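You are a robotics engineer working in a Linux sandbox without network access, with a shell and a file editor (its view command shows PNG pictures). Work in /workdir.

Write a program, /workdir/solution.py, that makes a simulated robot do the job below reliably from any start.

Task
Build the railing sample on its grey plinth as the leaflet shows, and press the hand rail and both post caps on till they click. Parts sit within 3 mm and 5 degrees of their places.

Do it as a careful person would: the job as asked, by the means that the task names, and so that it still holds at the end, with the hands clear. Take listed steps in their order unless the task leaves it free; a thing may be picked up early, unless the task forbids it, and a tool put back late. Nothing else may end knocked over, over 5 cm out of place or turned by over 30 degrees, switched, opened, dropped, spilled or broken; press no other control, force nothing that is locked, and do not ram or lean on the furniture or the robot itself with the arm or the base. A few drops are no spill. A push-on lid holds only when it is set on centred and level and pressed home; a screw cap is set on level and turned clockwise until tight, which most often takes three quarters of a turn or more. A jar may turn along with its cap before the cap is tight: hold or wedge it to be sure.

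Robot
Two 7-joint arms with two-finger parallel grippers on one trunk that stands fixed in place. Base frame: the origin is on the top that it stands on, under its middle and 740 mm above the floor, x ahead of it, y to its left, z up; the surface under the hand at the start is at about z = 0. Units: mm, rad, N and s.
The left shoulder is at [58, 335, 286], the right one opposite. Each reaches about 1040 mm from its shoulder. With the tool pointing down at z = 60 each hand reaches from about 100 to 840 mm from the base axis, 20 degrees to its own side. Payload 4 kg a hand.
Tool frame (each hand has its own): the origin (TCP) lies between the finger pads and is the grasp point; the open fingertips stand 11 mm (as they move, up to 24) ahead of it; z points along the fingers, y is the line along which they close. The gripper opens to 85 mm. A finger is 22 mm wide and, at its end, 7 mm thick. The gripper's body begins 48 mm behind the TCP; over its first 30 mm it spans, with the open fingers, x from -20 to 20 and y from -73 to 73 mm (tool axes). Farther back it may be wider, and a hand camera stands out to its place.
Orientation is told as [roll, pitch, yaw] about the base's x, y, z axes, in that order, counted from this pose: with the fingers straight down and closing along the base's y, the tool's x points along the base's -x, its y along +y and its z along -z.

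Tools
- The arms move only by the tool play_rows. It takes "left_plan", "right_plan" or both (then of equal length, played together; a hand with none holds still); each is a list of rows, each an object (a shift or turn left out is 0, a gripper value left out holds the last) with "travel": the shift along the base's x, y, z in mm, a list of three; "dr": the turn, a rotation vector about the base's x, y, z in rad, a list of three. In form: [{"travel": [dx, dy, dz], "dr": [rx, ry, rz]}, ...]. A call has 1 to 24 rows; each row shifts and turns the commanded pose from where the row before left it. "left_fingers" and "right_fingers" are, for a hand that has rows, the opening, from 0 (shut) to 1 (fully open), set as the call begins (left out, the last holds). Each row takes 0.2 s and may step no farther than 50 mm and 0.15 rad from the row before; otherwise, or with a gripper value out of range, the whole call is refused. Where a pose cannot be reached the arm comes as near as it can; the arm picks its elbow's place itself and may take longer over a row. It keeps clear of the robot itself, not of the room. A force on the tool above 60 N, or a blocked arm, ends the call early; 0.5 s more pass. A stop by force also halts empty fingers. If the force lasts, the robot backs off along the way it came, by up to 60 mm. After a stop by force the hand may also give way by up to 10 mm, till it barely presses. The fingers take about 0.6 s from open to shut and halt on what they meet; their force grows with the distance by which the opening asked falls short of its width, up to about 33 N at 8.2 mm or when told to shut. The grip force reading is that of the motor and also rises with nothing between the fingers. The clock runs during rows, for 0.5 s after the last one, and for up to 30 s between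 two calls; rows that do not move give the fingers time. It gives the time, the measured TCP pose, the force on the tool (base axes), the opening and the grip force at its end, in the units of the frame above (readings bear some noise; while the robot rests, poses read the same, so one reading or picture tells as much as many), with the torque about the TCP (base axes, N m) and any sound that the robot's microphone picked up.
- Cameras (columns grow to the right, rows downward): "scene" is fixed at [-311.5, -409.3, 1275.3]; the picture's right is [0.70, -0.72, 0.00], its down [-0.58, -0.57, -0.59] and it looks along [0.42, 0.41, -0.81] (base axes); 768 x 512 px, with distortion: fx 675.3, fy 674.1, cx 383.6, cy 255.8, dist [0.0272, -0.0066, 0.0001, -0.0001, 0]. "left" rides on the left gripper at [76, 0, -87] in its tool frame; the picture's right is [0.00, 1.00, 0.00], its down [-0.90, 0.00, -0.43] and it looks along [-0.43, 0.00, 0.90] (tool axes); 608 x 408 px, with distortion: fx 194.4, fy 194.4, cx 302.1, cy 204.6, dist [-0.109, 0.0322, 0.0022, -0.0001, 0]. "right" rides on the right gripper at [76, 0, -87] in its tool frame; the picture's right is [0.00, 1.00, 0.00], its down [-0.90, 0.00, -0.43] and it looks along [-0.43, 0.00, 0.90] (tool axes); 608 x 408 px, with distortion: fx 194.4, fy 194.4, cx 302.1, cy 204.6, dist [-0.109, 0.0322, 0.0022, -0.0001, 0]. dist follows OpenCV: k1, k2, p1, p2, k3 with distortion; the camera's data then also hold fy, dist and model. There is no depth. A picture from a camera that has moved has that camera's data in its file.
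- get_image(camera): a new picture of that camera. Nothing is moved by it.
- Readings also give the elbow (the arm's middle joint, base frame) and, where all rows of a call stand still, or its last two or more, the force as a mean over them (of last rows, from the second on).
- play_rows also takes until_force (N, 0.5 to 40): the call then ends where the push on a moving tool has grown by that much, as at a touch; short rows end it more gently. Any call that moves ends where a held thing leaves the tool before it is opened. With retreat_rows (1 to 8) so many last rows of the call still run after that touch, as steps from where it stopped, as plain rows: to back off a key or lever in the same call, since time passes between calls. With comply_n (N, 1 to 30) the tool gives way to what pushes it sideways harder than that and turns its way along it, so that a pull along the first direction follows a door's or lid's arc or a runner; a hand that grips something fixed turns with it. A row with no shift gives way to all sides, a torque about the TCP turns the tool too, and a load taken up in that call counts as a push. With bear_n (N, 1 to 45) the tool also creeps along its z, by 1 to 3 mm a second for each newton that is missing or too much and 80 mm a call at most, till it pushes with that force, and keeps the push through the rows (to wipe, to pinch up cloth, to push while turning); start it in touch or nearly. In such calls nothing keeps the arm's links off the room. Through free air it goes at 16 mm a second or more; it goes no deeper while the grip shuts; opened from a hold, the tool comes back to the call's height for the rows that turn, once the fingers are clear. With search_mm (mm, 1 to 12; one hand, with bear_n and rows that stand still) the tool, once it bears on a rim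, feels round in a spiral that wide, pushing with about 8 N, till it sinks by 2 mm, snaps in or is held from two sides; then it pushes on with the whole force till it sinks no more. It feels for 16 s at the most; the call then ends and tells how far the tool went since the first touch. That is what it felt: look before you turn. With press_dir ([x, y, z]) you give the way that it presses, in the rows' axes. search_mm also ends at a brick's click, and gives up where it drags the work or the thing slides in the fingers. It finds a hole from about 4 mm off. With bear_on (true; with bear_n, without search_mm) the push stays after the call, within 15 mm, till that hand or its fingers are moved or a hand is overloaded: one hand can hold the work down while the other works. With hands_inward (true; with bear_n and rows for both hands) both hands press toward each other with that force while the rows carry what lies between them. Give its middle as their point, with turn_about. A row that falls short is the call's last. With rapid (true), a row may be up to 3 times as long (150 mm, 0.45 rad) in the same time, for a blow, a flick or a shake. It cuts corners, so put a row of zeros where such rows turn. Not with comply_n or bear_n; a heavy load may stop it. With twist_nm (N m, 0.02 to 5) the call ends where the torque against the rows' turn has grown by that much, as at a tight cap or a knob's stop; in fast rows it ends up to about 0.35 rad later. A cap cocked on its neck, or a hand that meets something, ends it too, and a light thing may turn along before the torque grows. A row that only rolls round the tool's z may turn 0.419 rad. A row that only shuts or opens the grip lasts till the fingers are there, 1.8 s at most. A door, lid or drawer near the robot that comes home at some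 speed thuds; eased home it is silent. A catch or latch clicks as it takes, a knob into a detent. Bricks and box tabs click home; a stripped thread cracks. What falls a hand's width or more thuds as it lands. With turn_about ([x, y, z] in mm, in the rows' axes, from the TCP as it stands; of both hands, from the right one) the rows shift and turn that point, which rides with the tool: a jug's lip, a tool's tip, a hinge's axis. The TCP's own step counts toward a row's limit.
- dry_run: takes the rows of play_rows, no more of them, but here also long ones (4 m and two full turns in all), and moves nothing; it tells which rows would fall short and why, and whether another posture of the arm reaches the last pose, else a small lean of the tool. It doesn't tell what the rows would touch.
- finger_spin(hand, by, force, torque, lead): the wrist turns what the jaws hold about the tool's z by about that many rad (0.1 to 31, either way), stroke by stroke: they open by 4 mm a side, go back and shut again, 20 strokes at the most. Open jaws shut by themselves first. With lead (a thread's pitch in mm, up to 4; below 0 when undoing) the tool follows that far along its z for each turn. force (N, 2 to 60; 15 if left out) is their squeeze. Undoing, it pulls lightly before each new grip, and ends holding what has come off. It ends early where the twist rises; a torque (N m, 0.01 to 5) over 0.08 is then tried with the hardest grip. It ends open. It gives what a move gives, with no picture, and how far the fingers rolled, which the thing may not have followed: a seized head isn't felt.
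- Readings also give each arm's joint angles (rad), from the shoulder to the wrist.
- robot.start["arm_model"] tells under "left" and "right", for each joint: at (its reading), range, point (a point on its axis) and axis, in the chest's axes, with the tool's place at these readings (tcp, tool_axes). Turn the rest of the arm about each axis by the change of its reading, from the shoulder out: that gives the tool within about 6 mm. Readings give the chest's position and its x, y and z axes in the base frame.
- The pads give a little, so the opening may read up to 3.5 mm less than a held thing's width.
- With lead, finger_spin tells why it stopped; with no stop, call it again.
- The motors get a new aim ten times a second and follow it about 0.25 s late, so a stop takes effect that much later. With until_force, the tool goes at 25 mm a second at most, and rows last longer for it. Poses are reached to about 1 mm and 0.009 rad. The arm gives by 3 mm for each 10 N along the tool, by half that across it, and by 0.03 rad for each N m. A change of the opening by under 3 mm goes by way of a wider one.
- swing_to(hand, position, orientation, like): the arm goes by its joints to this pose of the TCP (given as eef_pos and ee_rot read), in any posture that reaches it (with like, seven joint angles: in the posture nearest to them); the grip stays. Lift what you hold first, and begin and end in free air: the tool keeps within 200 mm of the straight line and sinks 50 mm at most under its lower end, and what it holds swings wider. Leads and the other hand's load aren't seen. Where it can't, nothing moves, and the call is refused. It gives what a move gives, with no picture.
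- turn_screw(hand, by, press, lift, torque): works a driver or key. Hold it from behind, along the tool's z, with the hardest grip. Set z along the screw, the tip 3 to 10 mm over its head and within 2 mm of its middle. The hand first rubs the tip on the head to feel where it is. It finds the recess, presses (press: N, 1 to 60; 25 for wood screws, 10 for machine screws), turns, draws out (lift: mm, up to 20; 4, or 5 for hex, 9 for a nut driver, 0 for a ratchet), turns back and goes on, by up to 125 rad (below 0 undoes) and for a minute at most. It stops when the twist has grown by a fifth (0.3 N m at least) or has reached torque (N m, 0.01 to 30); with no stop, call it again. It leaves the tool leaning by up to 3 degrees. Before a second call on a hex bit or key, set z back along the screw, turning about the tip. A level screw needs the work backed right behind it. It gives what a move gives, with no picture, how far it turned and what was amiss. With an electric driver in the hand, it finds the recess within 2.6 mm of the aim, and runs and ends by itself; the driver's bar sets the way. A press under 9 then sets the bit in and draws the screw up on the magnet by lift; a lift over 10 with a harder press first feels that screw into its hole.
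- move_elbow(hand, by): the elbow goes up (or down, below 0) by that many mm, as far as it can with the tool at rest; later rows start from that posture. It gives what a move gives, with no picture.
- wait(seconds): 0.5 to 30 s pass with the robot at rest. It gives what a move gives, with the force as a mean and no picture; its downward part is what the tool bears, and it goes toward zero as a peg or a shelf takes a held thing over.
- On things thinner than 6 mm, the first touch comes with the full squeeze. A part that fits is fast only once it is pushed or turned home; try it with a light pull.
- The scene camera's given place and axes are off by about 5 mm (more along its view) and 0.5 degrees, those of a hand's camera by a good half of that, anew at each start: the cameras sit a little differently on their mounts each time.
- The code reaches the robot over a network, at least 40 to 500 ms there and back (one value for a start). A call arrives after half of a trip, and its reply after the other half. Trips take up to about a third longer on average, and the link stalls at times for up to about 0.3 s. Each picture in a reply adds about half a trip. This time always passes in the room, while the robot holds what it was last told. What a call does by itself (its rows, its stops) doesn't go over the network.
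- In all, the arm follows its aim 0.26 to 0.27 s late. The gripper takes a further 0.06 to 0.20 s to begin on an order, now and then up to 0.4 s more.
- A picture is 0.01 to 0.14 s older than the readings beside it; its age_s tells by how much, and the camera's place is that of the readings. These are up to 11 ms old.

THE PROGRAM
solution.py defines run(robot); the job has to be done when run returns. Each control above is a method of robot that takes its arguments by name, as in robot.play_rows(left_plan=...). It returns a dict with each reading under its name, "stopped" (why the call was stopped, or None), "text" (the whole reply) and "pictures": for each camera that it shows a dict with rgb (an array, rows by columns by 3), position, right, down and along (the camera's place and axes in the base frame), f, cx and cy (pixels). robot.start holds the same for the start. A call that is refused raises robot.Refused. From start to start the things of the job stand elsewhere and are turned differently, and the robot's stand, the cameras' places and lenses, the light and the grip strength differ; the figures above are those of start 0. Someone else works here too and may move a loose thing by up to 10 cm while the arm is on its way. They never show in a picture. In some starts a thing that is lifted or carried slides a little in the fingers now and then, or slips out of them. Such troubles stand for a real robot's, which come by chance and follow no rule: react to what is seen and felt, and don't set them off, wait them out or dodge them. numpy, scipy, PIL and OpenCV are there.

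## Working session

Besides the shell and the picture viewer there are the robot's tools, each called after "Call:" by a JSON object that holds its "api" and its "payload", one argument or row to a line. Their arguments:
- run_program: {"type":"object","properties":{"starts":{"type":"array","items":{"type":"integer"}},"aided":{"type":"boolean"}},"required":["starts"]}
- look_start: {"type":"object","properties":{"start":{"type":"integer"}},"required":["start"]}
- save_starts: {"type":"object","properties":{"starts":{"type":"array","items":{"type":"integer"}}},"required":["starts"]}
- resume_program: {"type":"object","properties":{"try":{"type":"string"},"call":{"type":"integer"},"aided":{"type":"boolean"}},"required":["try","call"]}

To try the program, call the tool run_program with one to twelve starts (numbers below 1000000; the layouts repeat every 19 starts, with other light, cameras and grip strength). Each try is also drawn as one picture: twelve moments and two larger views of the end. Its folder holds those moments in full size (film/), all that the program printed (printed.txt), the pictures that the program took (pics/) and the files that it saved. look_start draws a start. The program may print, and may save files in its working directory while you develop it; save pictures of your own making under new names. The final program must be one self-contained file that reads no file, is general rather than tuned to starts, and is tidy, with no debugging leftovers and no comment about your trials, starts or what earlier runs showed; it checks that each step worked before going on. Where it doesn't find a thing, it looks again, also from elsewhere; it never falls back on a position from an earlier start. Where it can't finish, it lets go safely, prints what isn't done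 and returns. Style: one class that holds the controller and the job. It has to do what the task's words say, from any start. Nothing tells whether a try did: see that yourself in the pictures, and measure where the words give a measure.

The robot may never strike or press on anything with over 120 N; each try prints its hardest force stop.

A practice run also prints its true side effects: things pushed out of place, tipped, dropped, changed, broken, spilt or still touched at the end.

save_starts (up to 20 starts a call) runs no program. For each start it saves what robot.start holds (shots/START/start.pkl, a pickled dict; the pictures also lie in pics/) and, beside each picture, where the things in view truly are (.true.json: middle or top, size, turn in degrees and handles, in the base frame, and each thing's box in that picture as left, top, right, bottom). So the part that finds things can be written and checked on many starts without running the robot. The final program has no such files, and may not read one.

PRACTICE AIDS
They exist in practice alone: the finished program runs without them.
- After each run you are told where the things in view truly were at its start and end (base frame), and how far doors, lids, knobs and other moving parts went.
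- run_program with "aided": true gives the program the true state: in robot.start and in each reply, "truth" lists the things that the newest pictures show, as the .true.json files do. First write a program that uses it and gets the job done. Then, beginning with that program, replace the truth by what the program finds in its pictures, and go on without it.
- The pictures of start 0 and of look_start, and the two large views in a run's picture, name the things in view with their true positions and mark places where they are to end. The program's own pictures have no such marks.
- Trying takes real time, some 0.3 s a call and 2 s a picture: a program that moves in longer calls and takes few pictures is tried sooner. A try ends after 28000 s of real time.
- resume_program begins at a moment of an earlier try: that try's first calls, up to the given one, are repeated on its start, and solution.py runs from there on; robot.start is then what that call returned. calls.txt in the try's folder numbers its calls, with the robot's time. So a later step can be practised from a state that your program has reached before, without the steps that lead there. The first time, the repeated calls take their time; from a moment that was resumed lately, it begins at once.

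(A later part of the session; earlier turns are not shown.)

Call:
{"api": "run_program", "payload": {
  "starts": [116,120,121,122,125,126,127,128,129,130]
}}

```text
start 116: the program ran to its end; ended at 2616 s after 1133 calls; force stops 0; side effects: none; picture: runs/032_start116/film.png
truly, at the start (base frame, mm): post skirt middle [238.0, 204.0, 9.0], turned -97.0 degrees; post sleeve middle [86.0, -205.0, 95.0], turned -108.0 degrees; foot block middle [223.0, -14.0, 12.0], turned 117.0 degrees; amber post light middle [507.0, -166.0, 21.0], turned -79.0 degrees; post skirt middle [274.0, -130.0, 9.0], turned 51.0 degrees; post sleeve middle [603.0, -109.0, 95.0], turned -96.0 degrees; foot block middle [196.0, 138.0, 12.0], turned -6.0 degrees; amber post light middle [258.0, 85.0, 21.0], turned 96.0 degrees; thick bottom rail middle [392.0, 336.0, 14.0], turned 4.0 degrees; silver top rail middle [407.0, 388.0, 9.0], turned 0.0 degrees; black baluster middle [235.0, -286.0, 71.0], turned -96.0 degrees; black baluster middle [271.0, -290.0, 71.0], turned -96.0 degrees; black baluster middle [306.0, -293.0, 71.0], turned -96.0 degrees; black baluster middle [342.0, -297.0, 71.0], turned -96.0 degrees; black baluster middle [378.0, -300.0, 71.0], turned -96.0 degrees; black baluster middle [414.0, -304.0, 71.0], turned -96.0 degrees
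truly, at the end (base frame, mm): post skirt middle [387.0, 220.0, 37.0], turned -90.0 degrees; post sleeve middle [387.0, -73.0, 127.0], turned 90.0 degrees; foot block middle [387.0, 125.0, 40.0], turned 180.0 degrees; amber post light middle [507.0, -166.0, 21.0], turned -79.0 degrees; post skirt middle [387.0, -80.0, 37.0], turned 0.0 degrees; post sleeve middle [386.0, 213.0, 127.0], turned -90.0 degrees; foot block middle [387.0, 15.0, 40.0], turned 90.0 degrees; amber post light middle [175.0, 98.0, 21.0], turned 40.0 degrees; thick bottom rail middle [386.0, 69.0, 65.0], turned 90.0 degrees; silver top rail middle [387.0, 70.0, 177.0], turned -90.0 degrees; black baluster middle [386.0, 162.0, 120.0], turned -9.0 degrees; black baluster middle [386.0, 131.0, 120.0], turned -9.0 degrees; black baluster middle [386.0, 100.0, 120.0], turned 1.0 degrees; black baluster middle [386.0, 38.0, 120.0], turned -3.0 degrees; black baluster middle [386.0, 69.0, 120.0], turned -58.0 degrees; black baluster middle [386.0, -24.0, 120.0], turned -53.0 degrees
Trying again: test drop.
Trying again: test drop.
Trying again: the block is not where it was.
Trying again: test drop.
Trying again: test drop.
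Trying again: test drop.
Trying again: the hand rail had to be drawn into the open.
Trying again: the hand rail has slid in the fingers.
Trying again: the hand rail had to be drawn into the open.
Trying again: the hand rail had to be drawn into the open.
Trying again: the hand rail had to be drawn into the open.
Trying again: the hand rail had to be drawn into the open.
Trying again: the hand rail had to be drawn into the open.
Trying again: the hand rail had to be drawn into the open.
Trying again: the hand rail had to be drawn into the open.
Trying again: the hand rail has slid in the fingers.
Trying again: the hand rail had to be drawn into the open.
Trying again: the hand rail had to be drawn into the open.
Trying again: the place is out of the right arm's reach.
Giving up: the hand rail had to be drawn into the open.
Not set on: 1 x hand rail, 2 x light, 2 x cap.
built 15 cpu 925

start 120: the program ran to its end; ended at 1239 s after 625 calls; force stops 0; side effects: none; picture: runs/032_start120/film.png
truly, at the start (base frame, mm): post skirt middle [161.0, 331.0, 9.0], turned -115.0 degrees; post sleeve middle [541.0, 185.0, 95.0], turned 163.0 degrees; foot block middle [92.0, 476.0, 12.0], turned 57.0 degrees; amber post light middle [210.0, 225.0, 21.0], turned 56.0 degrees; post skirt middle [147.0, 107.0, 9.0], turned -137.0 degrees; post sleeve middle [522.0, 421.0, 95.0], turned -160.0 degrees; foot block middle [228.0, 136.0, 12.0], turned -92.0 degrees; amber post light middle [268.0, 397.0, 21.0], turned -155.0 degrees; thick bottom rail middle [335.0, 717.0, 14.0], turned 6.0 degrees; silver top rail middle [396.0, 792.0, 9.0], turned -1.0 degrees; black baluster middle [406.0, 100.0, 71.0], turned -100.0 degrees; black baluster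 middle [441.0, 93.0, 71.0], turned -100.0 degrees; black baluster middle [477.0, 87.0, 71.0], turned -100.0 degrees; black baluster middle [512.0, 80.0, 71.0], turned -100.0 degrees; black baluster middle [548.0, 74.0, 71.0], turned -100.0 degrees; black baluster middle [583.0, 68.0, 71.0], turned -100.0 degrees
truly, at the end (base frame, mm): post skirt middle [388.0, 620.0, 37.0], turned -90.0 degrees; post sleeve middle [387.0, 327.0, 127.0], turned 90.0 degrees; foot block middle [387.0, 525.0, 40.0], turned 0.0 degrees; amber post light middle [387.0, 320.0, 231.0], turned 90.0 degrees; post skirt middle [387.0, 320.0, 37.0], turned -180.0 degrees; post sleeve middle [387.0, 613.0, 127.0], turned -90.0 degrees; foot block middle [387.0, 415.0, 40.0], turned 0.0 degrees; amber post light middle [387.0, 621.0, 231.0], turned -90.0 degrees; thick bottom rail middle [387.0, 469.0, 65.0], turned -90.0 degrees; black baluster middle [387.0, 500.0, 120.0], turned -32.0 degrees; black baluster middle [386.0, 470.0, 120.0], turned -15.0 degrees; black baluster middle [387.0, 407.0, 120.0], turned -44.0 degrees; black baluster middle [387.0, 438.0, 120.0], turned -43.0 degrees; black baluster middle [387.0, 376.0, 120.0], turned -43.0 degrees; black baluster middle [386.0, 531.0, 120.0], turned -22.0 degrees; black baluster middle [387.0, 562.0, 120.0], turned -38.0 degrees
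Trying again: the fingers did not get round the bottom rail.
Trying again: test drop.
Trying again: the cap had to be drawn into the open.
The railing is built.
built 20 cpu 94

start 121: the program ran to its end; ended at 1685 s after 1013 calls; force stops 0; side effects: none; picture: runs/032_start121/film.png
truly, at the start (base frame, mm): post skirt middle [258.0, 113.0, 9.0], turned -80.0 degrees; post sleeve middle [607.0, -251.0, 95.0], turned 164.0 degrees; foot block middle [517.0, -133.0, 12.0], turned -71.0 degrees; amber post light middle [241.0, -70.0, 21.0], turned 180.0 degrees; post skirt middle [503.0, -22.0, 9.0], turned -21.0 degrees; post sleeve middle [635.0, -392.0, 95.0], turned -21.0 degrees; foot block middle [256.0, -225.0, 12.0], turned -118.0 degrees; amber post light middle [186.0, -215.0, 21.0], turned -168.0 degrees; thick bottom rail middle [383.0, 220.0, 14.0], turned 8.0 degrees; silver top rail middle [390.0, 323.0, 9.0], turned 0.0 degrees; black baluster middle [267.0, -379.0, 71.0], turned -88.0 degrees; black baluster middle [303.0, -377.0, 71.0], turned -88.0 degrees; black baluster middle [339.0, -376.0, 71.0], turned -88.0 degrees; black baluster middle [375.0, -374.0, 71.0], turned -88.0 degrees; black baluster middle [411.0, -373.0, 71.0], turned -88.0 degrees; black baluster middle [447.0, -371.0, 71.0], turned -88.0 degrees
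truly, at the end (base frame, mm): post skirt middle [388.0, -180.0, 37.0], turned 90.0 degrees; post sleeve middle [387.0, 113.0, 127.0], turned -90.0 degrees; foot block middle [387.0, -85.0, 40.0], turned -90.0 degrees; amber post light middle [387.0, 119.0, 231.0], turned 180.0 degrees; post skirt middle [387.0, 120.0, 37.0], turned 0.0 degrees; post sleeve middle [387.0, -173.0, 127.0], turned 90.0 degrees; foot block middle [387.0, 26.0, 40.0], turned 180.0 degrees; amber post light middle [387.0, -180.0, 231.0], turned -180.0 degrees; thick bottom rail middle [386.0, -31.0, 65.0], turned 90.0 degrees; silver top rail middle [386.0, -30.0, 177.0], turned -90.0 degrees; black baluster middle [386.0, 62.0, 120.0], turned -23.0 degrees; black baluster middle [386.0, 31.0, 120.0], turned -20.0 degrees; black baluster middle [386.0, 0.0, 120.0], turned -25.0 degrees; black baluster middle [386.0, -31.0, 120.0], turned -24.0 degrees; black baluster middle [386.0, -62.0, 120.0], turned -38.0 degrees; black baluster middle [386.0, -93.0, 120.0], turned -25.0 degrees
Trying again: test drop.
Trying again: the skirt has slid in the fingers.
Trying again: test drop.
Trying again: the block does not go on.
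Trying again: the block does not go on.
Trying again: the block slipped out of the fingers.
Trying again: the sleeve slipped out of the fingers.
Trying again: test drop.
Trying again: the hand rail slipped out of the fingers.
Trying again: the hand rail slipped out of the fingers.
Trying again: the hand rail has slid in the fingers.
Trying again: test drop.
The railing is built.
built 20 cpu 219

start 122: the program ran to its end; ended at 1843 s after 965 calls; force stops 0; side effects: none; picture: runs/032_start122/film.png
truly, at the start (base frame, mm): post skirt middle [267.0, 254.0, 9.0], turned 80.0 degrees; post sleeve middle [74.0, -88.0, 95.0], turned 10.0 degrees; foot block middle [627.0, 148.0, 12.0], turned 160.0 degrees; amber post light middle [181.0, -64.0, 21.0], turned 147.0 degrees; post skirt middle [170.0, 45.0, 9.0], turned 56.0 degrees; post sleeve middle [479.0, -74.0, 95.0], turned -91.0 degrees; foot block middle [485.0, -4.0, 12.0], turned 123.0 degrees; amber post light middle [515.0, -311.0, 21.0], turned -165.0 degrees; thick bottom rail middle [332.0, 410.0, 14.0], turned -1.0 degrees; silver top rail middle [393.0, 518.0, 9.0], turned 1.0 degrees; black baluster middle [278.0, -183.0, 71.0], turned -89.0 degrees; black baluster middle [314.0, -182.0, 71.0], turned -89.0 degrees; black baluster middle [350.0, -181.0, 71.0], turned -89.0 degrees; black baluster middle [386.0, -180.0, 71.0], turned -89.0 degrees; black baluster middle [422.0, -179.0, 71.0], turned -89.0 degrees; black baluster middle [458.0, -178.0, 71.0], turned -89.0 degrees
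truly, at the end (base frame, mm): post skirt middle [387.0, 319.0, 37.0], turned 90.0 degrees; post sleeve middle [386.0, 26.0, 127.0], turned 90.0 degrees; foot block middle [387.0, 115.0, 40.0], turned -91.0 degrees; amber post light middle [388.0, 320.0, 231.0], turned -90.0 degrees; post skirt middle [386.0, 20.0, 37.0], turned -90.0 degrees; post sleeve middle [387.0, 313.0, 127.0], turned -90.0 degrees; foot block middle [387.0, 224.0, 40.0], turned 90.0 degrees; amber post light middle [386.0, 19.0, 231.0], turned -90.0 degrees; thick bottom rail middle [387.0, 169.0, 65.0], turned -90.0 degrees; black baluster middle [387.0, 76.0, 120.0], turned -152.0 degrees; black baluster middle [387.0, 262.0, 120.0], turned 5.0 degrees; black baluster middle [387.0, 231.0, 120.0], turned -108.0 degrees; black baluster middle [387.0, 200.0, 120.0], turned -4.0 degrees; black baluster middle [387.0, 169.0, 120.0], turned -4.0 degrees; black baluster middle [386.0, 107.0, 120.0], turned -27.0 degrees; black baluster middle [387.0, 138.0, 120.0], turned -27.0 degrees
Trying again: the skirt slipped out of the fingers.
Trying again: test drop.
Trying again: test drop.
Trying again: test drop.
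Trying again: test drop.
Trying again: the fingers did not get round the block.
Trying again: the block had to be drawn into the open.
Trying again: the block had to be drawn into the open.
Trying again: the bottom rail slipped out of the fingers.
Trying again: the bottom rail had to be rolled over.
Trying again: the baluster slipped out of the fingers.
Trying again: the baluster slipped out of the fingers.
Trying again: test drop.
Trying again: the cap slipped out of the fingers.
The railing is built.
built 20 cpu 235

start 125: the program ran to its end; ended at 2843 s after 1251 calls; force stops 0; side effects: none; picture: runs/032_start125/film.png
truly, at the start (base frame, mm): post skirt middle [104.0, 137.0, 9.0], turned 140.0 degrees; post sleeve middle [226.0, 58.0, 95.0], turned 150.0 degrees; foot block middle [487.0, 243.0, 12.0], turned -173.0 degrees; amber post light middle [99.0, 27.0, 21.0], turned -70.0 degrees; post skirt middle [464.0, -418.0, 9.0], turned 99.0 degrees; post sleeve middle [492.0, -51.0, 95.0], turned 69.0 degrees; foot block middle [373.0, -161.0, 12.0], turned -90.0 degrees; amber post light middle [579.0, -124.0, 21.0], turned -23.0 degrees; thick bottom rail middle [352.0, 324.0, 14.0], turned 4.0 degrees; silver top rail middle [403.0, 389.0, 9.0], turned 1.0 degrees; black baluster middle [300.0, -280.0, 71.0], turned -96.0 degrees; black baluster middle [336.0, -284.0, 71.0], turned -96.0 degrees; black baluster middle [372.0, -287.0, 71.0], turned -96.0 degrees; black baluster middle [407.0, -291.0, 71.0], turned -96.0 degrees; black baluster middle [443.0, -294.0, 71.0], turned -96.0 degrees; black baluster middle [479.0, -298.0, 71.0], turned -96.0 degrees
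truly, at the end (base frame, mm): post skirt middle [386.0, 220.0, 37.0], turned 0.0 degrees; post sleeve middle [387.0, 214.0, 127.0], turned -90.0 degrees; foot block middle [387.0, 126.0, 40.0], turned 89.0 degrees; amber post light middle [99.0, 27.0, 21.0], turned -70.0 degrees; post skirt middle [387.0, -80.0, 37.0], turned 90.0 degrees; post sleeve middle [387.0, -73.0, 127.0], turned 90.0 degrees; foot block middle [387.0, 15.0, 40.0], turned -90.0 degrees; amber post light middle [579.0, -124.0, 21.0], turned -23.0 degrees; thick bottom rail middle [387.0, 70.0, 65.0], turned -90.0 degrees; silver top rail middle [388.0, 76.0, 210.0], turned 90.0 degrees; black baluster middle [386.0, 163.0, 120.0], turned 7.0 degrees; black baluster middle [387.0, -23.0, 120.0], turned -38.0 degrees; black baluster middle [387.0, 132.0, 120.0], turned 2.0 degrees; black baluster middle [387.0, 8.0, 120.0], turned -50.0 degrees; black baluster middle [387.0, 39.0, 120.0], turned -34.0 degrees; black baluster middle [387.0, 70.0, 120.0], turned -28.0 degrees
Trying again: test drop.
Trying again: test drop.
Trying again: test drop.
Trying again: test drop.
Trying again: test drop.
Trying again: the bottom rail had to be rolled over.
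Trying again: the bottom rail had to be rolled over.
Trying again: the bottom rail had to be rolled over.
Trying again: test drop.
Trying again: not to be found: hand rail.
Trying again: the hand rail has slid in the fingers.
Trying again: the hand rail has slid in the fingers.
Trying again: the hand rail does not go on.
Trying again: the hand rail does not go on.
Trying again: the hand rail does not go on.
Trying again: there is no room to put the hand rail down.
Trying again: there is no room to put the hand rail down.
Trying again: there is no room to put the hand rail down.
Trying again: there is no room to put the hand rail down.
Trying again: there is no room to put the hand rail down.
Trying again: there is no room to put the hand rail down.
Trying again: there is no room to put the hand rail down.
Giving up: there is no room to put the hand rail down.
Not set on: 1 x hand rail, 2 x light, 2 x cap.
built 15 cpu 795

start 126: the program ran to its end; ended at 1305 s after 759 calls; force stops 0; side effects: none; picture: runs/032_start126/film.png
truly, at the start (base frame, mm): post skirt middle [207.0, 492.0, 9.0], turned 178.0 degrees; post sleeve middle [138.0, -160.0, 95.0], turned -71.0 degrees; foot block middle [447.0, 399.0, 12.0], turned -17.0 degrees; amber post light middle [80.0, 144.0, 21.0], turned -141.0 degrees; post skirt middle [404.0, 53.0, 9.0], turned 81.0 degrees; post sleeve middle [605.0, 149.0, 95.0], turned 82.0 degrees; foot block middle [457.0, 334.0, 12.0], turned 80.0 degrees; amber post light middle [171.0, 314.0, 21.0], turned 83.0 degrees; thick bottom rail middle [353.0, 573.0, 14.0], turned 1.0 degrees; silver top rail middle [314.0, 646.0, 9.0], turned 2.0 degrees; black baluster middle [300.0, -105.0, 71.0], turned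 -78.0 degrees; black baluster middle [335.0, -98.0, 71.0], turned -78.0 degrees; black baluster middle [370.0, -90.0, 71.0], turned -78.0 degrees; black baluster middle [405.0, -83.0, 71.0], turned -78.0 degrees; black baluster middle [441.0, -75.0, 71.0], turned -78.0 degrees; black baluster middle [476.0, -68.0, 71.0], turned -78.0 degrees
truly, at the end (base frame, mm): post skirt middle [341.0, 470.0, 37.0], turned 179.0 degrees; post sleeve middle [341.0, 464.0, 127.0], turned -91.0 degrees; foot block middle [340.0, 376.0, 40.0], turned 0.0 degrees; amber post light middle [337.0, 171.0, 231.0], turned -91.0 degrees; post skirt middle [338.0, 170.0, 37.0], turned 89.0 degrees; post sleeve middle [337.0, 177.0, 127.0], turned 89.0 degrees; foot block middle [339.0, 265.0, 40.0], turned 89.0 degrees; amber post light middle [341.0, 471.0, 231.0], turned 89.0 degrees; thick bottom rail middle [339.0, 320.0, 65.0], turned -91.0 degrees; black baluster middle [341.0, 413.0, 120.0], turned -7.0 degrees; black baluster middle [338.0, 258.0, 120.0], turned -25.0 degrees; black baluster middle [338.0, 227.0, 120.0], turned -32.0 degrees; black baluster middle [338.0, 288.0, 120.0], turned -29.0 degrees; black baluster middle [339.0, 320.0, 120.0], turned -8.0 degrees; black baluster middle [340.0, 350.0, 120.0], turned -8.0 degrees; black baluster middle [340.0, 382.0, 120.0], turned -9.0 degrees
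Trying again: the sleeve slipped out of the fingers.
Trying again: test drop.
Trying again: test drop.
The railing is built.
built 20 cpu 204

start 127: the program ran to its end; ended at 1219 s after 729 calls; force stops 0; side effects: none; picture: runs/032_start127/film.png
truly, at the start (base frame, mm): post skirt middle [47.0, 715.0, 9.0], turned 20.0 degrees; post sleeve middle [231.0, 181.0, 95.0], turned -180.0 degrees; foot block middle [87.0, 516.0, 12.0], turned 45.0 degrees; amber post light middle [-9.0, 433.0, 21.0], turned 179.0 degrees; post skirt middle [180.0, 319.0, 9.0], turned -119.0 degrees; post sleeve middle [492.0, 527.0, 95.0], turned 3.0 degrees; foot block middle [144.0, 549.0, 12.0], turned -46.0 degrees; amber post light middle [183.0, 88.0, 21.0], turned -51.0 degrees; thick bottom rail middle [340.0, 791.0, 14.0], turned -1.0 degrees; silver top rail middle [352.0, 857.0, 9.0], turned -1.0 degrees; black baluster middle [343.0, 152.0, 71.0], turned -112.0 degrees; black baluster middle [376.0, 139.0, 71.0], turned -112.0 degrees; black baluster middle [410.0, 126.0, 71.0], turned -112.0 degrees; black baluster middle [443.0, 112.0, 71.0], turned -112.0 degrees; black baluster middle [476.0, 99.0, 71.0], turned -112.0 degrees; black baluster middle [510.0, 86.0, 71.0], turned -112.0 degrees
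truly, at the end (base frame, mm): post skirt middle [337.0, 670.0, 37.0], turned -90.0 degrees; post sleeve middle [337.0, 664.0, 127.0], turned -90.0 degrees; foot block middle [337.0, 465.0, 40.0], turned 0.0 degrees; amber post light middle [337.0, 670.0, 231.0], turned -90.0 degrees; post skirt middle [337.0, 370.0, 37.0], turned -89.0 degrees; post sleeve middle [337.0, 377.0, 127.0], turned 90.0 degrees; foot block middle [337.0, 575.0, 40.0], turned -90.0 degrees; amber post light middle [338.0, 370.0, 231.0], turned 0.0 degrees; thick bottom rail middle [337.0, 519.0, 65.0], turned -90.0 degrees; black baluster middle [337.0, 550.0, 120.0], turned -154.0 degrees; black baluster middle [337.0, 612.0, 120.0], turned 19.0 degrees; black baluster middle [337.0, 581.0, 120.0], turned -39.0 degrees; black baluster middle [337.0, 489.0, 120.0], turned -11.0 degrees; black baluster middle [337.0, 457.0, 120.0], turned -46.0 degrees; black baluster middle [337.0, 519.0, 120.0], turned -21.0 degrees; black baluster middle [338.0, 426.0, 120.0], turned -31.0 degrees
Trying again: test drop.
Trying again: the block is not where it was.
Trying again: test drop.
Trying again: test drop.
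Trying again: test drop.
Trying again: test drop.
Trying again: test drop.
The railing is built.
built 20 cpu 132

start 128: the program ran to its end; ended at 2137 s after 887 calls; force stops 0; side effects: none; picture: runs/032_start128/film.png
truly, at the start (base frame, mm): post skirt middle [204.0, 254.0, 9.0], turned 94.0 degrees; post sleeve middle [154.0, -181.0, 95.0], turned 56.0 degrees; foot block middle [230.0, 64.0, 12.0], turned -107.0 degrees; amber post light middle [209.0, -64.0, 21.0], turned 148.0 degrees; post skirt middle [211.0, 141.0, 9.0], turned 49.0 degrees; post sleeve middle [442.0, -31.0, 95.0], turned 19.0 degrees; foot block middle [133.0, -19.0, 12.0], turned 118.0 degrees; amber post light middle [73.0, -73.0, 21.0], turned 160.0 degrees; thick bottom rail middle [263.0, 360.0, 14.0], turned -179.0 degrees; silver top rail middle [330.0, 424.0, 9.0], turned -7.0 degrees; black baluster middle [363.0, -316.0, 71.0], turned -71.0 degrees; black baluster middle [397.0, -304.0, 71.0], turned -71.0 degrees; black baluster middle [431.0, -293.0, 71.0], turned -71.0 degrees; black baluster middle [465.0, -281.0, 71.0], turned -71.0 degrees; black baluster middle [499.0, -269.0, 71.0], turned -71.0 degrees; black baluster middle [533.0, -258.0, 71.0], turned -71.0 degrees
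truly, at the end (base frame, mm): post skirt middle [336.0, -30.0, 37.0], turned 0.0 degrees; post sleeve middle [337.0, 263.0, 127.0], turned -89.0 degrees; amber post light middle [336.0, -31.0, 231.0], turned 180.0 degrees; post sleeve middle [337.0, -23.0, 127.0], turned 90.0 degrees; amber post light middle [337.0, 270.0, 231.0], turned -89.0 degrees; post cap middle [336.0, -31.0, 257.0], turned 180.0 degrees; post cap middle [337.0, 270.0, 257.0], turned -90.0 degrees; brown hand rail middle [337.0, 120.0, 187.0], turned 90.0 degrees; gold hub middle [159.0, -625.0, 17.0], turned -90.0 degrees; short point middle [243.0, -635.0, 11.0], turned -88.0 degrees; short point middle [248.0, -575.0, 11.0], turned -88.0 degrees; short point middle [243.0, -515.0, 11.0], turned -92.0 degrees; short point middle [248.0, -455.0, 11.0], turned -92.0 degrees; north point middle [374.0, -635.0, 11.0], turned -87.0 degrees
Trying again: test drop.
Trying again: test drop.
Trying again: the bottom rail had to be drawn into the open.
Trying again: the bottom rail had to be drawn into the open.
Trying again: the bottom rail had to be drawn into the open.
Trying again: the bottom rail had to be drawn into the open.
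Trying again: the bottom rail had to be drawn into the open.
Trying again: the bottom rail had to be drawn into the open.
Trying again: the bottom rail had to be drawn into the open.
Trying again: the bottom rail had to be drawn into the open.
Trying again: the bottom rail had to be rolled over.
Trying again: test drop.
Trying again: test drop.
Trying again: the top rail has been moved.
Trying again: test drop.
The railing is built.
built 20 cpu 324

start 129: the program ran to its end; ended at 1546 s after 825 calls; force stops 0; side effects: none; picture: runs/032_start129/film.png
truly, at the start (base frame, mm): post skirt middle [89.0, 235.0, 9.0], turned -167.0 degrees; post sleeve middle [226.0, 184.0, 95.0], turned 55.0 degrees; foot block middle [217.0, 287.0, 12.0], turned -124.0 degrees; amber post light middle [272.0, 8.0, 21.0], turned -35.0 degrees; post skirt middle [132.0, -46.0, 9.0], turned -109.0 degrees; post sleeve middle [259.0, 103.0, 95.0], turned -10.0 degrees; foot block middle [498.0, 49.0, 12.0], turned 16.0 degrees; amber post light middle [299.0, -214.0, 21.0], turned 13.0 degrees; thick bottom rail middle [387.0, 410.0, 14.0], turned -1.0 degrees; silver top rail middle [373.0, 491.0, 9.0], turned 4.0 degrees; black baluster middle [434.0, -267.0, 71.0], turned -60.0 degrees; black baluster middle [465.0, -249.0, 71.0], turned -60.0 degrees; black baluster middle [496.0, -230.0, 71.0], turned -60.0 degrees; black baluster middle [527.0, -212.0, 71.0], turned -60.0 degrees; black baluster middle [558.0, -194.0, 71.0], turned -60.0 degrees; black baluster middle [589.0, -176.0, 71.0], turned -60.0 degrees
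truly, at the end (base frame, mm): post skirt middle [386.0, 320.0, 37.0], turned -180.0 degrees; post sleeve middle [387.0, 313.0, 127.0], turned -90.0 degrees; foot block middle [386.0, 225.0, 40.0], turned -89.0 degrees; amber post light middle [387.0, 320.0, 231.0], turned 180.0 degrees; post skirt middle [388.0, 20.0, 37.0], turned -90.0 degrees; post sleeve middle [387.0, 27.0, 127.0], turned 90.0 degrees; foot block middle [387.0, 115.0, 40.0], turned 0.0 degrees; amber post light middle [387.0, 20.0, 231.0], turned 0.0 degrees; thick bottom rail middle [387.0, 169.0, 65.0], turned -90.0 degrees; black baluster middle [387.0, 76.0, 120.0], turned -36.0 degrees; black baluster middle [386.0, 262.0, 120.0], turned -24.0 degrees; black baluster middle [386.0, 138.0, 120.0], turned -52.0 degrees; black baluster middle [386.0, 231.0, 120.0], turned 4.0 degrees; black baluster middle [386.0, 200.0, 120.0], turned -5.0 degrees; black baluster middle [386.0, 169.0, 120.0], turned 9.0 degrees; black baluster middle [386.0, 107.0, 120.0], turned 5.0 degrees
Trying again: the block is not where it was.
Trying again: test drop.
Trying again: the baluster slipped out of the fingers.
Trying again: the baluster slipped out of the fingers.
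Trying again: test drop.
Trying again: test drop.
The railing is built.
built 20 cpu 249

start 130: the program ran to its end; ended at 1406 s after 829 calls; force stops 0; side effects: none; picture: runs/032_start130/film.png
truly, at the start (base frame, mm): post skirt middle [129.0, 228.0, 9.0], turned 173.0 degrees; post sleeve middle [415.0, -381.0, 95.0], turned 133.0 degrees; foot block middle [112.0, 30.0, 12.0], turned 71.0 degrees; amber post light middle [105.0, -463.0, 21.0], turned -4.0 degrees; post skirt middle [566.0, -203.0, 9.0], turned 148.0 degrees; post sleeve middle [454.0, -204.0, 95.0], turned 15.0 degrees; foot block middle [153.0, -161.0, 12.0], turned 14.0 degrees; amber post light middle [218.0, -278.0, 21.0], turned 80.0 degrees; thick bottom rail middle [330.0, 173.0, 14.0], turned -8.0 degrees; silver top rail middle [339.0, 242.0, 9.0], turned 2.0 degrees; black baluster middle [221.0, -515.0, 71.0], turned -80.0 degrees; black baluster middle [256.0, -509.0, 71.0], turned -80.0 degrees; black baluster middle [291.0, -502.0, 71.0], turned -80.0 degrees; black baluster middle [327.0, -496.0, 71.0], turned -80.0 degrees; black baluster middle [362.0, -489.0, 71.0], turned -80.0 degrees; black baluster middle [398.0, -483.0, 71.0], turned -80.0 degrees
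truly, at the end (base frame, mm): post skirt middle [337.0, 70.0, 37.0], turned -180.0 degrees; post sleeve middle [337.0, 63.0, 127.0], turned -90.0 degrees; foot block middle [337.0, -25.0, 40.0], turned 91.0 degrees; amber post light middle [338.0, -231.0, 231.0], turned 0.0 degrees; post skirt middle [337.0, -231.0, 37.0], turned -180.0 degrees; post sleeve middle [337.0, -223.0, 127.0], turned 90.0 degrees; foot block middle [337.0, -135.0, 40.0], turned 0.0 degrees; amber post light middle [338.0, 69.0, 231.0], turned 0.0 degrees; thick bottom rail middle [338.0, -80.0, 65.0], turned -90.0 degrees; black baluster middle [338.0, -18.0, 120.0], turned -73.0 degrees; black baluster middle [338.0, 13.0, 120.0], turned 19.0 degrees; black baluster middle [338.0, -49.0, 120.0], turned -5.0 degrees; black baluster middle [338.0, -80.0, 120.0], turned -13.0 degrees; black baluster middle [338.0, -111.0, 120.0], turned -13.0 degrees; black baluster middle [338.0, -142.0, 120.0], turned -1.0 degrees; black baluster middle [338.0, -173.0, 120.0], turned -3.0 degrees
Trying again: test drop.
Trying again: test drop.
Trying again: test drop.
Trying again: test drop.
Trying again: test drop.
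Trying again: test drop.
The railing is built.
built 20 cpu 185
```

```bash
cd /workdir; cp -r src src_v11; for r in 116 125; do echo == $r; grep -E "DROP|LOOK|FOUND|TROUBLE|PICK|DRAG|SETDOWN|SLID|INSERT|LOCATE" runs/032_start$r/log.txt | awk '/DROP hand rail/{f=1} f' | head -42 | cut -c1-190; done
```

```text
== 116
DROP hand rail (352.4 102.1 244.9)
TROUBLE #578 test drop at (352.2 102.4 272.9)
LOOK #579 [[352.0, 102.0]]
FOUND [('light', '(174.7 97.3 22.2)', '(0.0 -0.0 1.0)'), ('hand rail', '(253.6 107.3 8.9)', '(-0.0 -0.0 -1.0)')]
DRAG #603 hand rail right ['(253.6 96.8 71.4)', '(253.6 96.8 31.4)', '(253.6 146.8 31.4)'] (0.0 0.0 -1.0)
TROUBLE #611 the hand rail had to be drawn into the open
LOOK #612 [[254.0, 107.0]]
FOUND [('hand rail', '(251.5 152.6 12.3)', '(-0.0 0.0 1.0)')]
PICK #638 hand rail left (251.5 152.6 -0.0) pitch 0.2 open 58 58 to (386.5 69.3 176.5) cost 1.9 cpu 313
LOCATE #642 hand rail (-2.0 -1.3 0.0)(-0.0 0.0 -0.0) -0.0
SLID #655 hand rail still 0.22 True (3.0 0.1 -0.0)(-0.0 -8.1 0.1)
TROUBLE #656 the hand rail has slid in the fingers at (386.7 69.0 261.7)
SETDOWN #656 hand rail (270.0 100.0 0.0) (0.0 0.0 1.0)
LOCATE #663 hand rail (-2.1 -2.7 0.0)(-0.0 -0.0 -0.2) -0.0
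LOOK #664 [[273.0, 98.0]]
FOUND [('hand rail', '(273.2 100.7 8.9)', '(-0.0 -0.0 -1.0)')]
DRAG #672 hand rail right ['(273.2 90.2 71.4)', '(273.2 90.2 31.4)', '(273.2 140.2 31.4)'] (0.0 0.0 -1.0)
TROUBLE #681 the hand rail had to be drawn into the open
LOOK #682 [[273.0, 101.0]]
FOUND [('hand rail', '(273.2 143.7 8.9)', '(-0.0 -0.0 -1.0)')]
DRAG #733 hand rail right ['(273.2 154.2 71.4)', '(273.2 154.2 31.4)', '(273.2 104.2 31.4)'] (0.0 0.0 -1.0)
TROUBLE #742 the hand rail had to be drawn into the open
LOOK #743 [[273.0, 144.0]]
FOUND [('hand rail', '(271.9 95.3 8.9)', '(-0.0 -0.0 -1.0)')]
DRAG #751 hand rail right ['(271.9 105.8 71.4)', '(271.9 105.8 31.4)', '(271.9 55.8 31.4)'] (0.0 0.0 -1.0)
TROUBLE #757 the hand rail had to be drawn into the open
LOOK #758 [[272.0, 95.0]]
FOUND [('hand rail', '(271.8 51.8 8.9)', '(-0.0 0.0 -1.0)')]
DRAG #784 hand rail right ['(271.8 62.3 71.4)', '(271.8 62.3 31.4)', '(271.8 12.3 31.4)'] (0.0 0.0 -1.0)
TROUBLE #794 the hand rail had to be drawn into the open
LOOK #795 [[272.0, 52.0]]
FOUND [('hand rail', '(271.2 1.7 8.9)', '(-0.0 -0.0 -1.0)')]
DRAG #803 hand rail left ['(271.2 12.2 71.4)', '(271.2 12.2 31.4)', '(271.2 -37.8 31.4)'] (0.0 0.0 -1.0)
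TROUBLE #814 the hand rail had to be drawn into the open
LOOK #815 [[271.0, 2.0]]
FOUND [('hand rail', '(271.9 -38.5 8.9)', '(-0.0 -0.0 -1.0)')]
DRAG #823 hand rail left ['(277.2 -29.4 71.4)', '(277.2 -29.4 31.4)', '(252.2 -72.7 31.4)'] (0.0 0.0 -1.0)
TROUBLE #831 the hand rail had to be drawn into the open
LOOK #832 [[272.0, -38.0]]
FOUND [('hand rail', '(247.7 -79.7 8.9)', '(0.0 0.0 -1.0)')]
DRAG #858 hand rail left ['(242.5 -88.8 71.4)', '(242.5 -88.8 31.4)', '(267.5 -45.5 31.4)'] (0.0 0.0 -1.0)
TROUBLE #868 the hand rail had to be drawn into the open
== 125
DROP hand rail (386.6 69.6 244.5)
TROUBLE #647 test drop at (386.4 68.8 271.9)
LOOK #648 [[387.0, 70.0]]
TROUBLE #696 in recovery not to be found: hand rail
LOOK #697 [[387.0, 70.0]]
FOUND [('hand rail', '(387.6 68.4 186.8)', '(-0.0 0.0 1.0)')]
PICK #707 hand rail right (387.6 68.4 174.5) pitch 0.0 open 58 58 to (386.7 69.3 176.1) cost 0.3 cpu 376
LOCATE #710 hand rail (0.4 0.0 0.0)(0.0 0.0 -0.1) -0.0
INSERT #728 hand rail False (0.9 -0.6 -2.2)(-0.2 -0.4 0.0) clicked False
SLID #738 hand rail still 0.35 True (-0.4 0.1 0.3)(-0.0 12.2 0.0)
TROUBLE #739 the hand rail has slid in the fingers at (386.4 64.7 257.7)
SETDOWN #739 hand rail (270.0 100.0 0.0) (0.0 0.0 1.0)
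LOCATE #746 hand rail (0.6 0.1 0.0)(-0.0 -0.0 -0.1) -0.0
LOOK #747 [[270.0, 101.0]]
FOUND [('hand rail', '(269.5 96.5 12.3)', '(-0.0 -0.0 1.0)')]
PICK #756 hand rail right (269.5 96.5 0.0) pitch 0.0 open 58 58 to (386.7 69.7 176.5) cost 1.7 cpu 407
LOCATE #760 hand rail (-6.6 -0.2 0.0)(-0.0 -0.0 0.1) -0.0
SLID #777 hand rail still 0.30 True (4.0 0.1 10.7)(-0.0 -10.1 -0.1)
TROUBLE #778 the hand rail has slid in the fingers at (385.9 43.3 252.6)
SETDOWN #778 hand rail (270.0 40.0 0.0) (0.0 0.0 1.0)
LOCATE #785 hand rail (0.0 0.4 -0.0)(0.0 0.0 0.4) -0.0
LOOK #786 [[270.0, 40.0]]
FOUND [('hand rail', '(269.9 43.3 12.3)', '(-0.0 0.0 1.0)')]
PICK #834 hand rail right (269.9 43.3 0.0) pitch 0.0 open 58 58 to (386.6 69.3 176.5) cost 1.8 cpu 582
LOCATE #838 hand rail (0.5 -0.5 0.0)(-0.0 -0.0 0.0) -0.0
SLID #855 hand rail still 0.25 True (5.6 0.1 -0.2)(0.0 -13.7 -0.4)
INSERT #880 hand rail False (0.9 -0.1 -9.5)(-0.4 0.1 0.1) clicked False
SLID #882 hand rail still 0.49 True (-0.8 0.2 2.9)(-0.1 -0.8 -0.1)
SLID #886 hand rail still 0.44 True (0.1 -0.1 -0.8)(0.0 0.1 -0.2)
SLID #893 hand rail still 0.22 True (-4.4 -0.4 5.4)(0.1 14.4 0.8)
SLID #896 hand rail still 0.40 True (-0.5 0.3 3.0)(-0.2 8.8 -0.4)
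INSERT #900 hand rail False (0.3 -0.7 -10.0)(-0.3 -0.2 0.1) clicked False
TROUBLE #902 the hand rail does not go on at (387.4 91.8 253.9)
SETDOWN #902 hand rail (270.0 40.0 0.0) (0.0 0.0 1.0)
SLID #905 hand rail still 0.47 True (0.7 0.1 0.3)(0.1 -0.6 0.2)
LOCATE #910 hand rail (0.5 -0.4 0.0)(-0.0 -0.0 -0.1) -0.0
LOOK #911 [[270.0, 40.0]]
FOUND [('hand rail', '(271.4 38.9 20.8)', '(0.1 0.0 1.0)')]
PICK #959 hand rail right (270.3 38.8 8.6) pitch 0.2 open 58 58 to (386.9 69.5 176.6) cost 1.6 cpu 760
LOCATE #963 hand rail (0.0 1.3 -0.1)(0.0 -0.0 -0.3) -0.0
SLID #972 hand rail still 0.60 True (0.2 0.0 -1.9)(-0.0 -0.0 0.1)
SLID #980 hand rail still 0.35 True (-1.8 -0.1 -0.2)(0.1 10.5 0.0)
```

View /workdir/runs/032_start125/film.png

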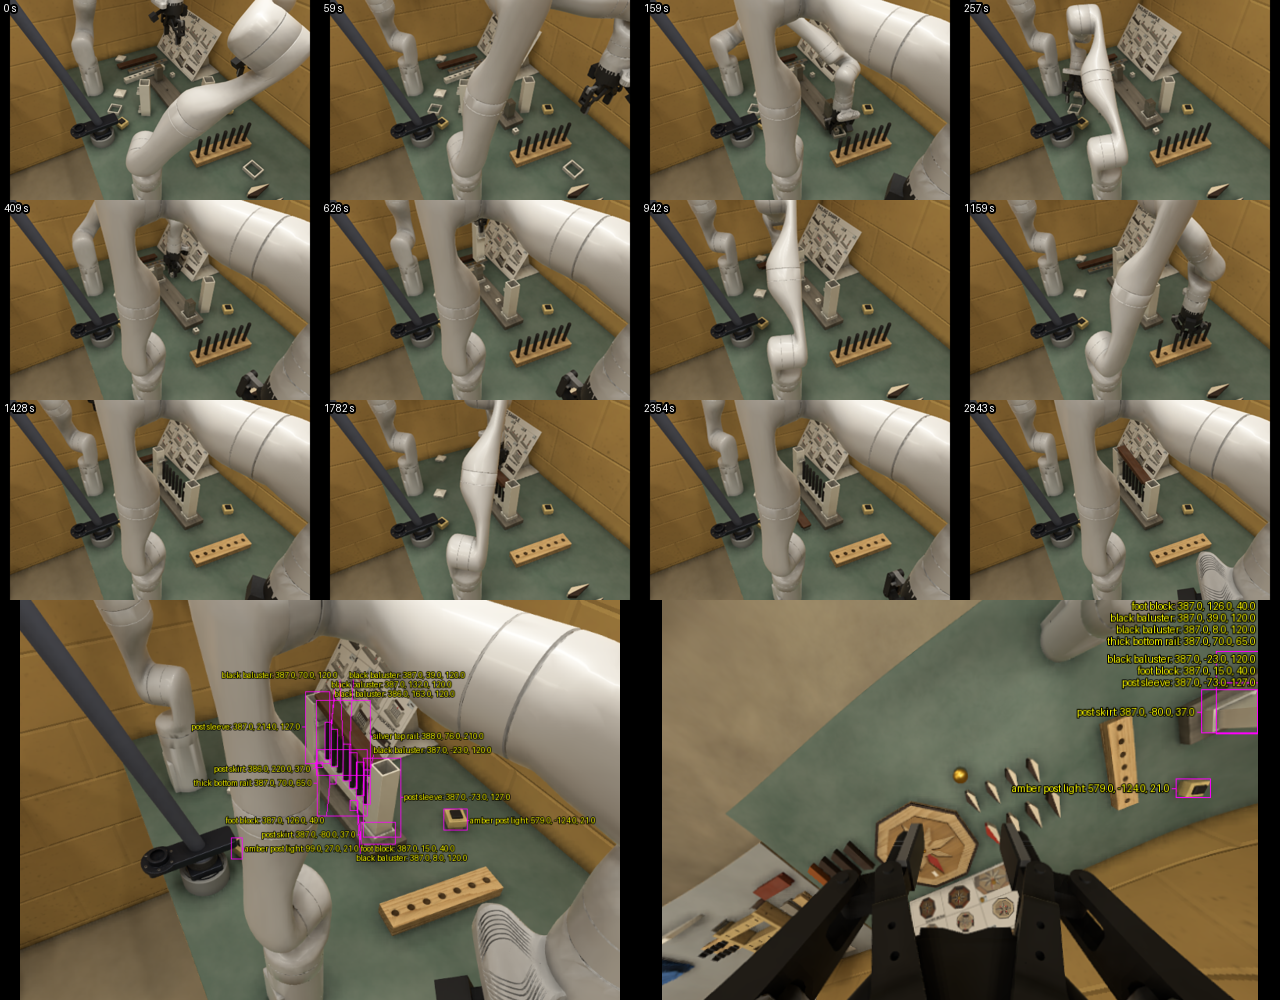

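```bash
cd /workdir; grep -n -A12 -B8 "DROP hand rail" runs/032_start125/log.txt | cut -c1-200; awk '/PICK #707/{f=1} f' runs/032_start125/log.txt | head -50 | cut -c1-200; grep -h "heard" runs/03[12]_*/log.txt | sed 's/.*heard/heard/' | sort | uniq -c
```

```text
764-  #640 1502s  l uf=5 d=(0.0 0.0 -21.0) > (366.5 460.3 27.5) F(-0.8 -0.2 -0.1) w 58.5 
765-  #641 1504s  l fingers=0 > (366.4 460.2 27.4) F(-0.5 1.2 -0.9) w 41.9 
766-  #642 fit hand rail (0.0 0.3 -1.1)(-0.1 -0.5 -0.1) sup 0.85 gaps 0.00 seen 52
767-  #643 1506s  l uf=15 d=(0.0 0.0 14.0) > (365.7 460.3 41.8) F(-0.1 -0.3 -1.3) w 41.9 
768-  #644 1513s  l d=(8.1 -146.6 196.8) > (373.0 313.9 238.5) F(1.0 0.1 -1.1) w 41.9 
769-  #645 1519s  l d=(11.6 -220.2 33.4) > (385.3 93.6 271.9) F(-0.8 0.3 -0.2) w 41.9 
770-  #646 1520s  l d=(1.2 -24.4 0.0) > (386.7 68.9 271.9) F(0.4 -0.8 -2.3) w 41.9 
771-  #647 1522s  l fingers=48 > (386.4 68.8 271.9) F(0.4 -0.2 -0.2) w 48.6 
772:DROP hand rail (386.6 69.6 244.5)
773-TROUBLE #647 test drop at (386.4 68.8 271.9)
774-  #648 1523s  l d=(-0.2 0.0 45.1) > (386.1 69.6 317.7) F(0.0 -0.1 0.1) w 48.6 
775-LOOK #648 [[387.0, 70.0]]
776-  #649 1526s sw l  > (272.7 210.8 289.6) F(-0.1 -0.8 -0.1) w 48.6 
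777-  #651 1528s sw l  > (423.5 210.5 289.8) F(-0.1 0.1 -0.2) w 48.6 
778-  #653 1531s sw l  > (462.1 71.5 289.7) F(-0.7 -0.5 -0.3) w 48.6 
779-  #655 1535s sw l  > (312.3 71.0 290.1) F(0.4 -0.5 0.1) w 48.6 
780-MISSING ['hand rail']
781-  #657 1565s sw l  > (161.5 221.5 290.3) F(-0.1 0.6 -0.6) w 48.6 
782-  #659 1568s sw l  > (246.0 332.8 290.0) F(-1.5 0.4 -0.1) w 48.6 
783-  #661 1572s sw l  > (394.6 332.4 290.2) F(0.7 0.5 -0.5) w 48.6 
784-  #663 1575s sw l  > (573.1 210.3 290.1) F(-0.5 0.3 -1.0) w 48.6 
PICK #707 hand rail right (387.6 68.4 174.5) pitch 0.0 open 58 58 to (386.7 69.3 176.1) cost 0.3 cpu 376
  #708 1736s  r fingers=58 > (470.4 30.8 290.1) F(0.5 0.1 -0.8) w 58.7 
  #709 1740s sw r  > (387.3 68.5 293.5) F(0.5 0.3 0.4) w 58.7 
  #710 fit hand rail (0.4 0.0 0.0)(0.0 0.0 -0.1) sup 0.93 gaps 0.00 seen 89
LOCATE #710 hand rail (0.4 0.0 0.0)(0.0 0.0 -0.1) -0.0
  #711 1744s  r uf=6 d=(-0.0 0.4 -70.0) > (386.9 68.9 223.0) F(-0.5 0.0 -1.0) w 58.7 
  #712 1746s  r uf=5 d=(0.0 0.0 -21.3) > (387.0 69.0 202.1) F(0.4 0.1 0.4) w 58.7 
  #713 1748s  r fingers=0 > (387.1 68.8 202.2) F(-0.1 0.7 0.4) w 42.0  heard: snap
  #714 fit hand rail (-0.0 -0.2 -1.1)(0.1 0.2 0.0) sup 0.92 gaps 0.00 seen 58
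  #715 1751s  r uf=15 d=(0.0 0.0 14.0) > (386.9 68.6 215.9) F(0.3 0.1 -1.5) w 42.0 
  #716 1753s  r uf=8 d=(-0.8 0.6 41.6) > (386.7 69.6 257.3) F(0.2 0.1 -2.1) w 42.0 
HOLD #717 hand rail still 0.97 False (0.0 -0.0 0.0)(0.0 0.0 0.0)
  #717 fit plinth FAILED sup 0.00 gaps 0.00 seen 0
  #718 1757s  r d=(70.0 0.2 20.0) > (456.7 69.2 277.2) F(0.5 0.2 -2.4) w 42.0 
  #720 1760s  r d=(-70.0 -0.2 -20.0) > (386.0 69.6 256.9) F(-0.3 -0.4 -2.2) w 42.0 
  #720 fit plinth (0.4 0.2 0.2)(-0.0 0.0 -0.2) sup 0.50 gaps 0.01 seen 215
HOLD #721 hand rail still 0.96 False (0.0 -0.0 0.0)(0.0 0.0 0.0)
  #721 fit top rail FAILED sup 0.00 gaps 0.00 seen 0
  #722 1762s  r uf=6 d=(-0.2 0.5 -15.8) > (386.2 69.7 241.5) F(-0.7 -0.1 -1.9) w 42.0 
  #723 1767s  r uf=2 d=(0.0 0.0 -14.0) > (386.6 70.5 227.1) F(-0.4 -0.5 -2.2) w 42.0 
  #724 1769s  r uf=5 d=(0.0 0.0 -9.0) > (386.5 70.5 218.2) F(0.0 0.0 -2.8) w 42.0 
  #725 1774s  r uf=2 d=(0.0 0.0 -21.0) > (386.8 70.2 202.2) F(1.6 0.5 -1.9) w 42.0 TOUCH
  #726 1776s  r uf=12 d=(-0.3 -0.4 -10.2) > (387.1 70.3 202.1) F(1.0 -0.1 -1.9) w 42.0 TOUCH
  #727 1778s  r uf=18 d=(-0.6 -0.5 -13.1) > (386.9 70.2 202.1) F(0.6 1.0 -0.9) w 42.0 TOUCH
  #728 1782s  r uf=25 d=(-0.4 -0.4 -16.6) > (387.0 70.6 201.8) F(0.2 0.7 -1.9) w 42.0 TOUCH
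INSERT #728 hand rail False (0.9 -0.6 -2.2)(-0.2 -0.4 0.0) clicked False
  #729 1785s  r uf=8 d=(-0.5 -0.8 56.2) > (386.7 69.4 257.9) F(0.4 0.0 -2.0) w 42.0 
HOLD #730 hand rail still 0.92 False (0.0 -0.0 0.0)(0.0 0.0 0.0)
  #730 fit plinth FAILED sup 0.00 gaps 0.00 seen 0
  #731 1788s  r d=(70.0 -0.0 20.0) > (456.8 69.5 277.2) F(0.3 0.1 -2.6) w 42.0 
  #733 1791s  r d=(-70.0 0.0 -20.0) > (386.9 68.6 257.4) F(-0.7 -0.1 -2.1) w 42.0 
  #733 fit plinth (0.1 -0.0 0.2)(-0.0 0.0 -0.1) sup 0.51 gaps 0.01 seen 214
HOLD #734 hand rail still 0.90 False (0.0 -0.0 0.0)(0.0 0.0 0.0)
  #734 fit top rail FAILED sup 0.00 gaps 0.00 seen 0
  #735 1794s  r uf=6 d=(-0.0 0.2 -15.8) > (386.5 69.4 242.9) F(1.3 1.9 0.7) w 42.0 
  #736 1795s  r uf=6 d=(0.0 0.6 -0.7) > (386.8 69.7 242.7) F(-0.2 -0.6 1.0) w 42.0 
  #737 1801s  r uf=2 d=(0.0 0.0 -14.0) > (386.6 69.7 227.8) F(0.5 0.4 -2.6) w 42.0 TOUCH
  #738 fit hand rail FAILED sup 0.27 gaps 0.00 seen 58
  #738 fit hand rail (-0.4 0.1 0.3)(-0.0 12.2 0.0) sup 0.95 gaps 0.00 seen 63
SLID #738 hand rail still 0.35 True (-0.4 0.1 0.3)(-0.0 12.2 0.0)
  #739 1804s  r uf=8 d=(-0.0 -5.1 29.5) > (386.4 64.7 257.7) F(0.2 0.4 -1.9) w 42.0 
TROUBLE #739 the hand rail has slid in the fingers at (386.4 64.7 257.7)
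SETDOWN #739 hand rail (270.0 100.0 0.0) (0.0 0.0 1.0)
  #740 1810s  r d=(-119.6 17.9 -208.3) > (267.0 81.5 49.0) F(0.4 -1.2 -1.1) w 42.0 
  #741 1811s  r d=(3.1 12.1 -0.2) > (269.5 94.1 48.5) F(0.4 0.6 -2.0) w 42.0 
HOLD #742 hand rail still 0.95 False (0.0 0.0 0.0)(-0.0 -0.0 -0.0)
  #743 1814s  r uf=5 d=(0.0 0.0 -42.0) > (269.5 94.2 33.3) F(0.2 -0.1 -1.3) w 42.0 TOUCH
  #744 1816s  r fingers=58 > (269.7 94.3 33.5) F(0.4 0.5 0.0) w 58.3 
  #745 1818s  r d=(0.2 0.1 60.2) > (269.8 93.2 93.6) F(0.2 0.6 0.3) w 58.3 
  #746 fit hand rail (0.6 0.1 0.0)(-0.0 -0.0 -0.1) sup 0.76 gaps 0.00 seen 83
     48 heard: snap
     36 heard: thud
```

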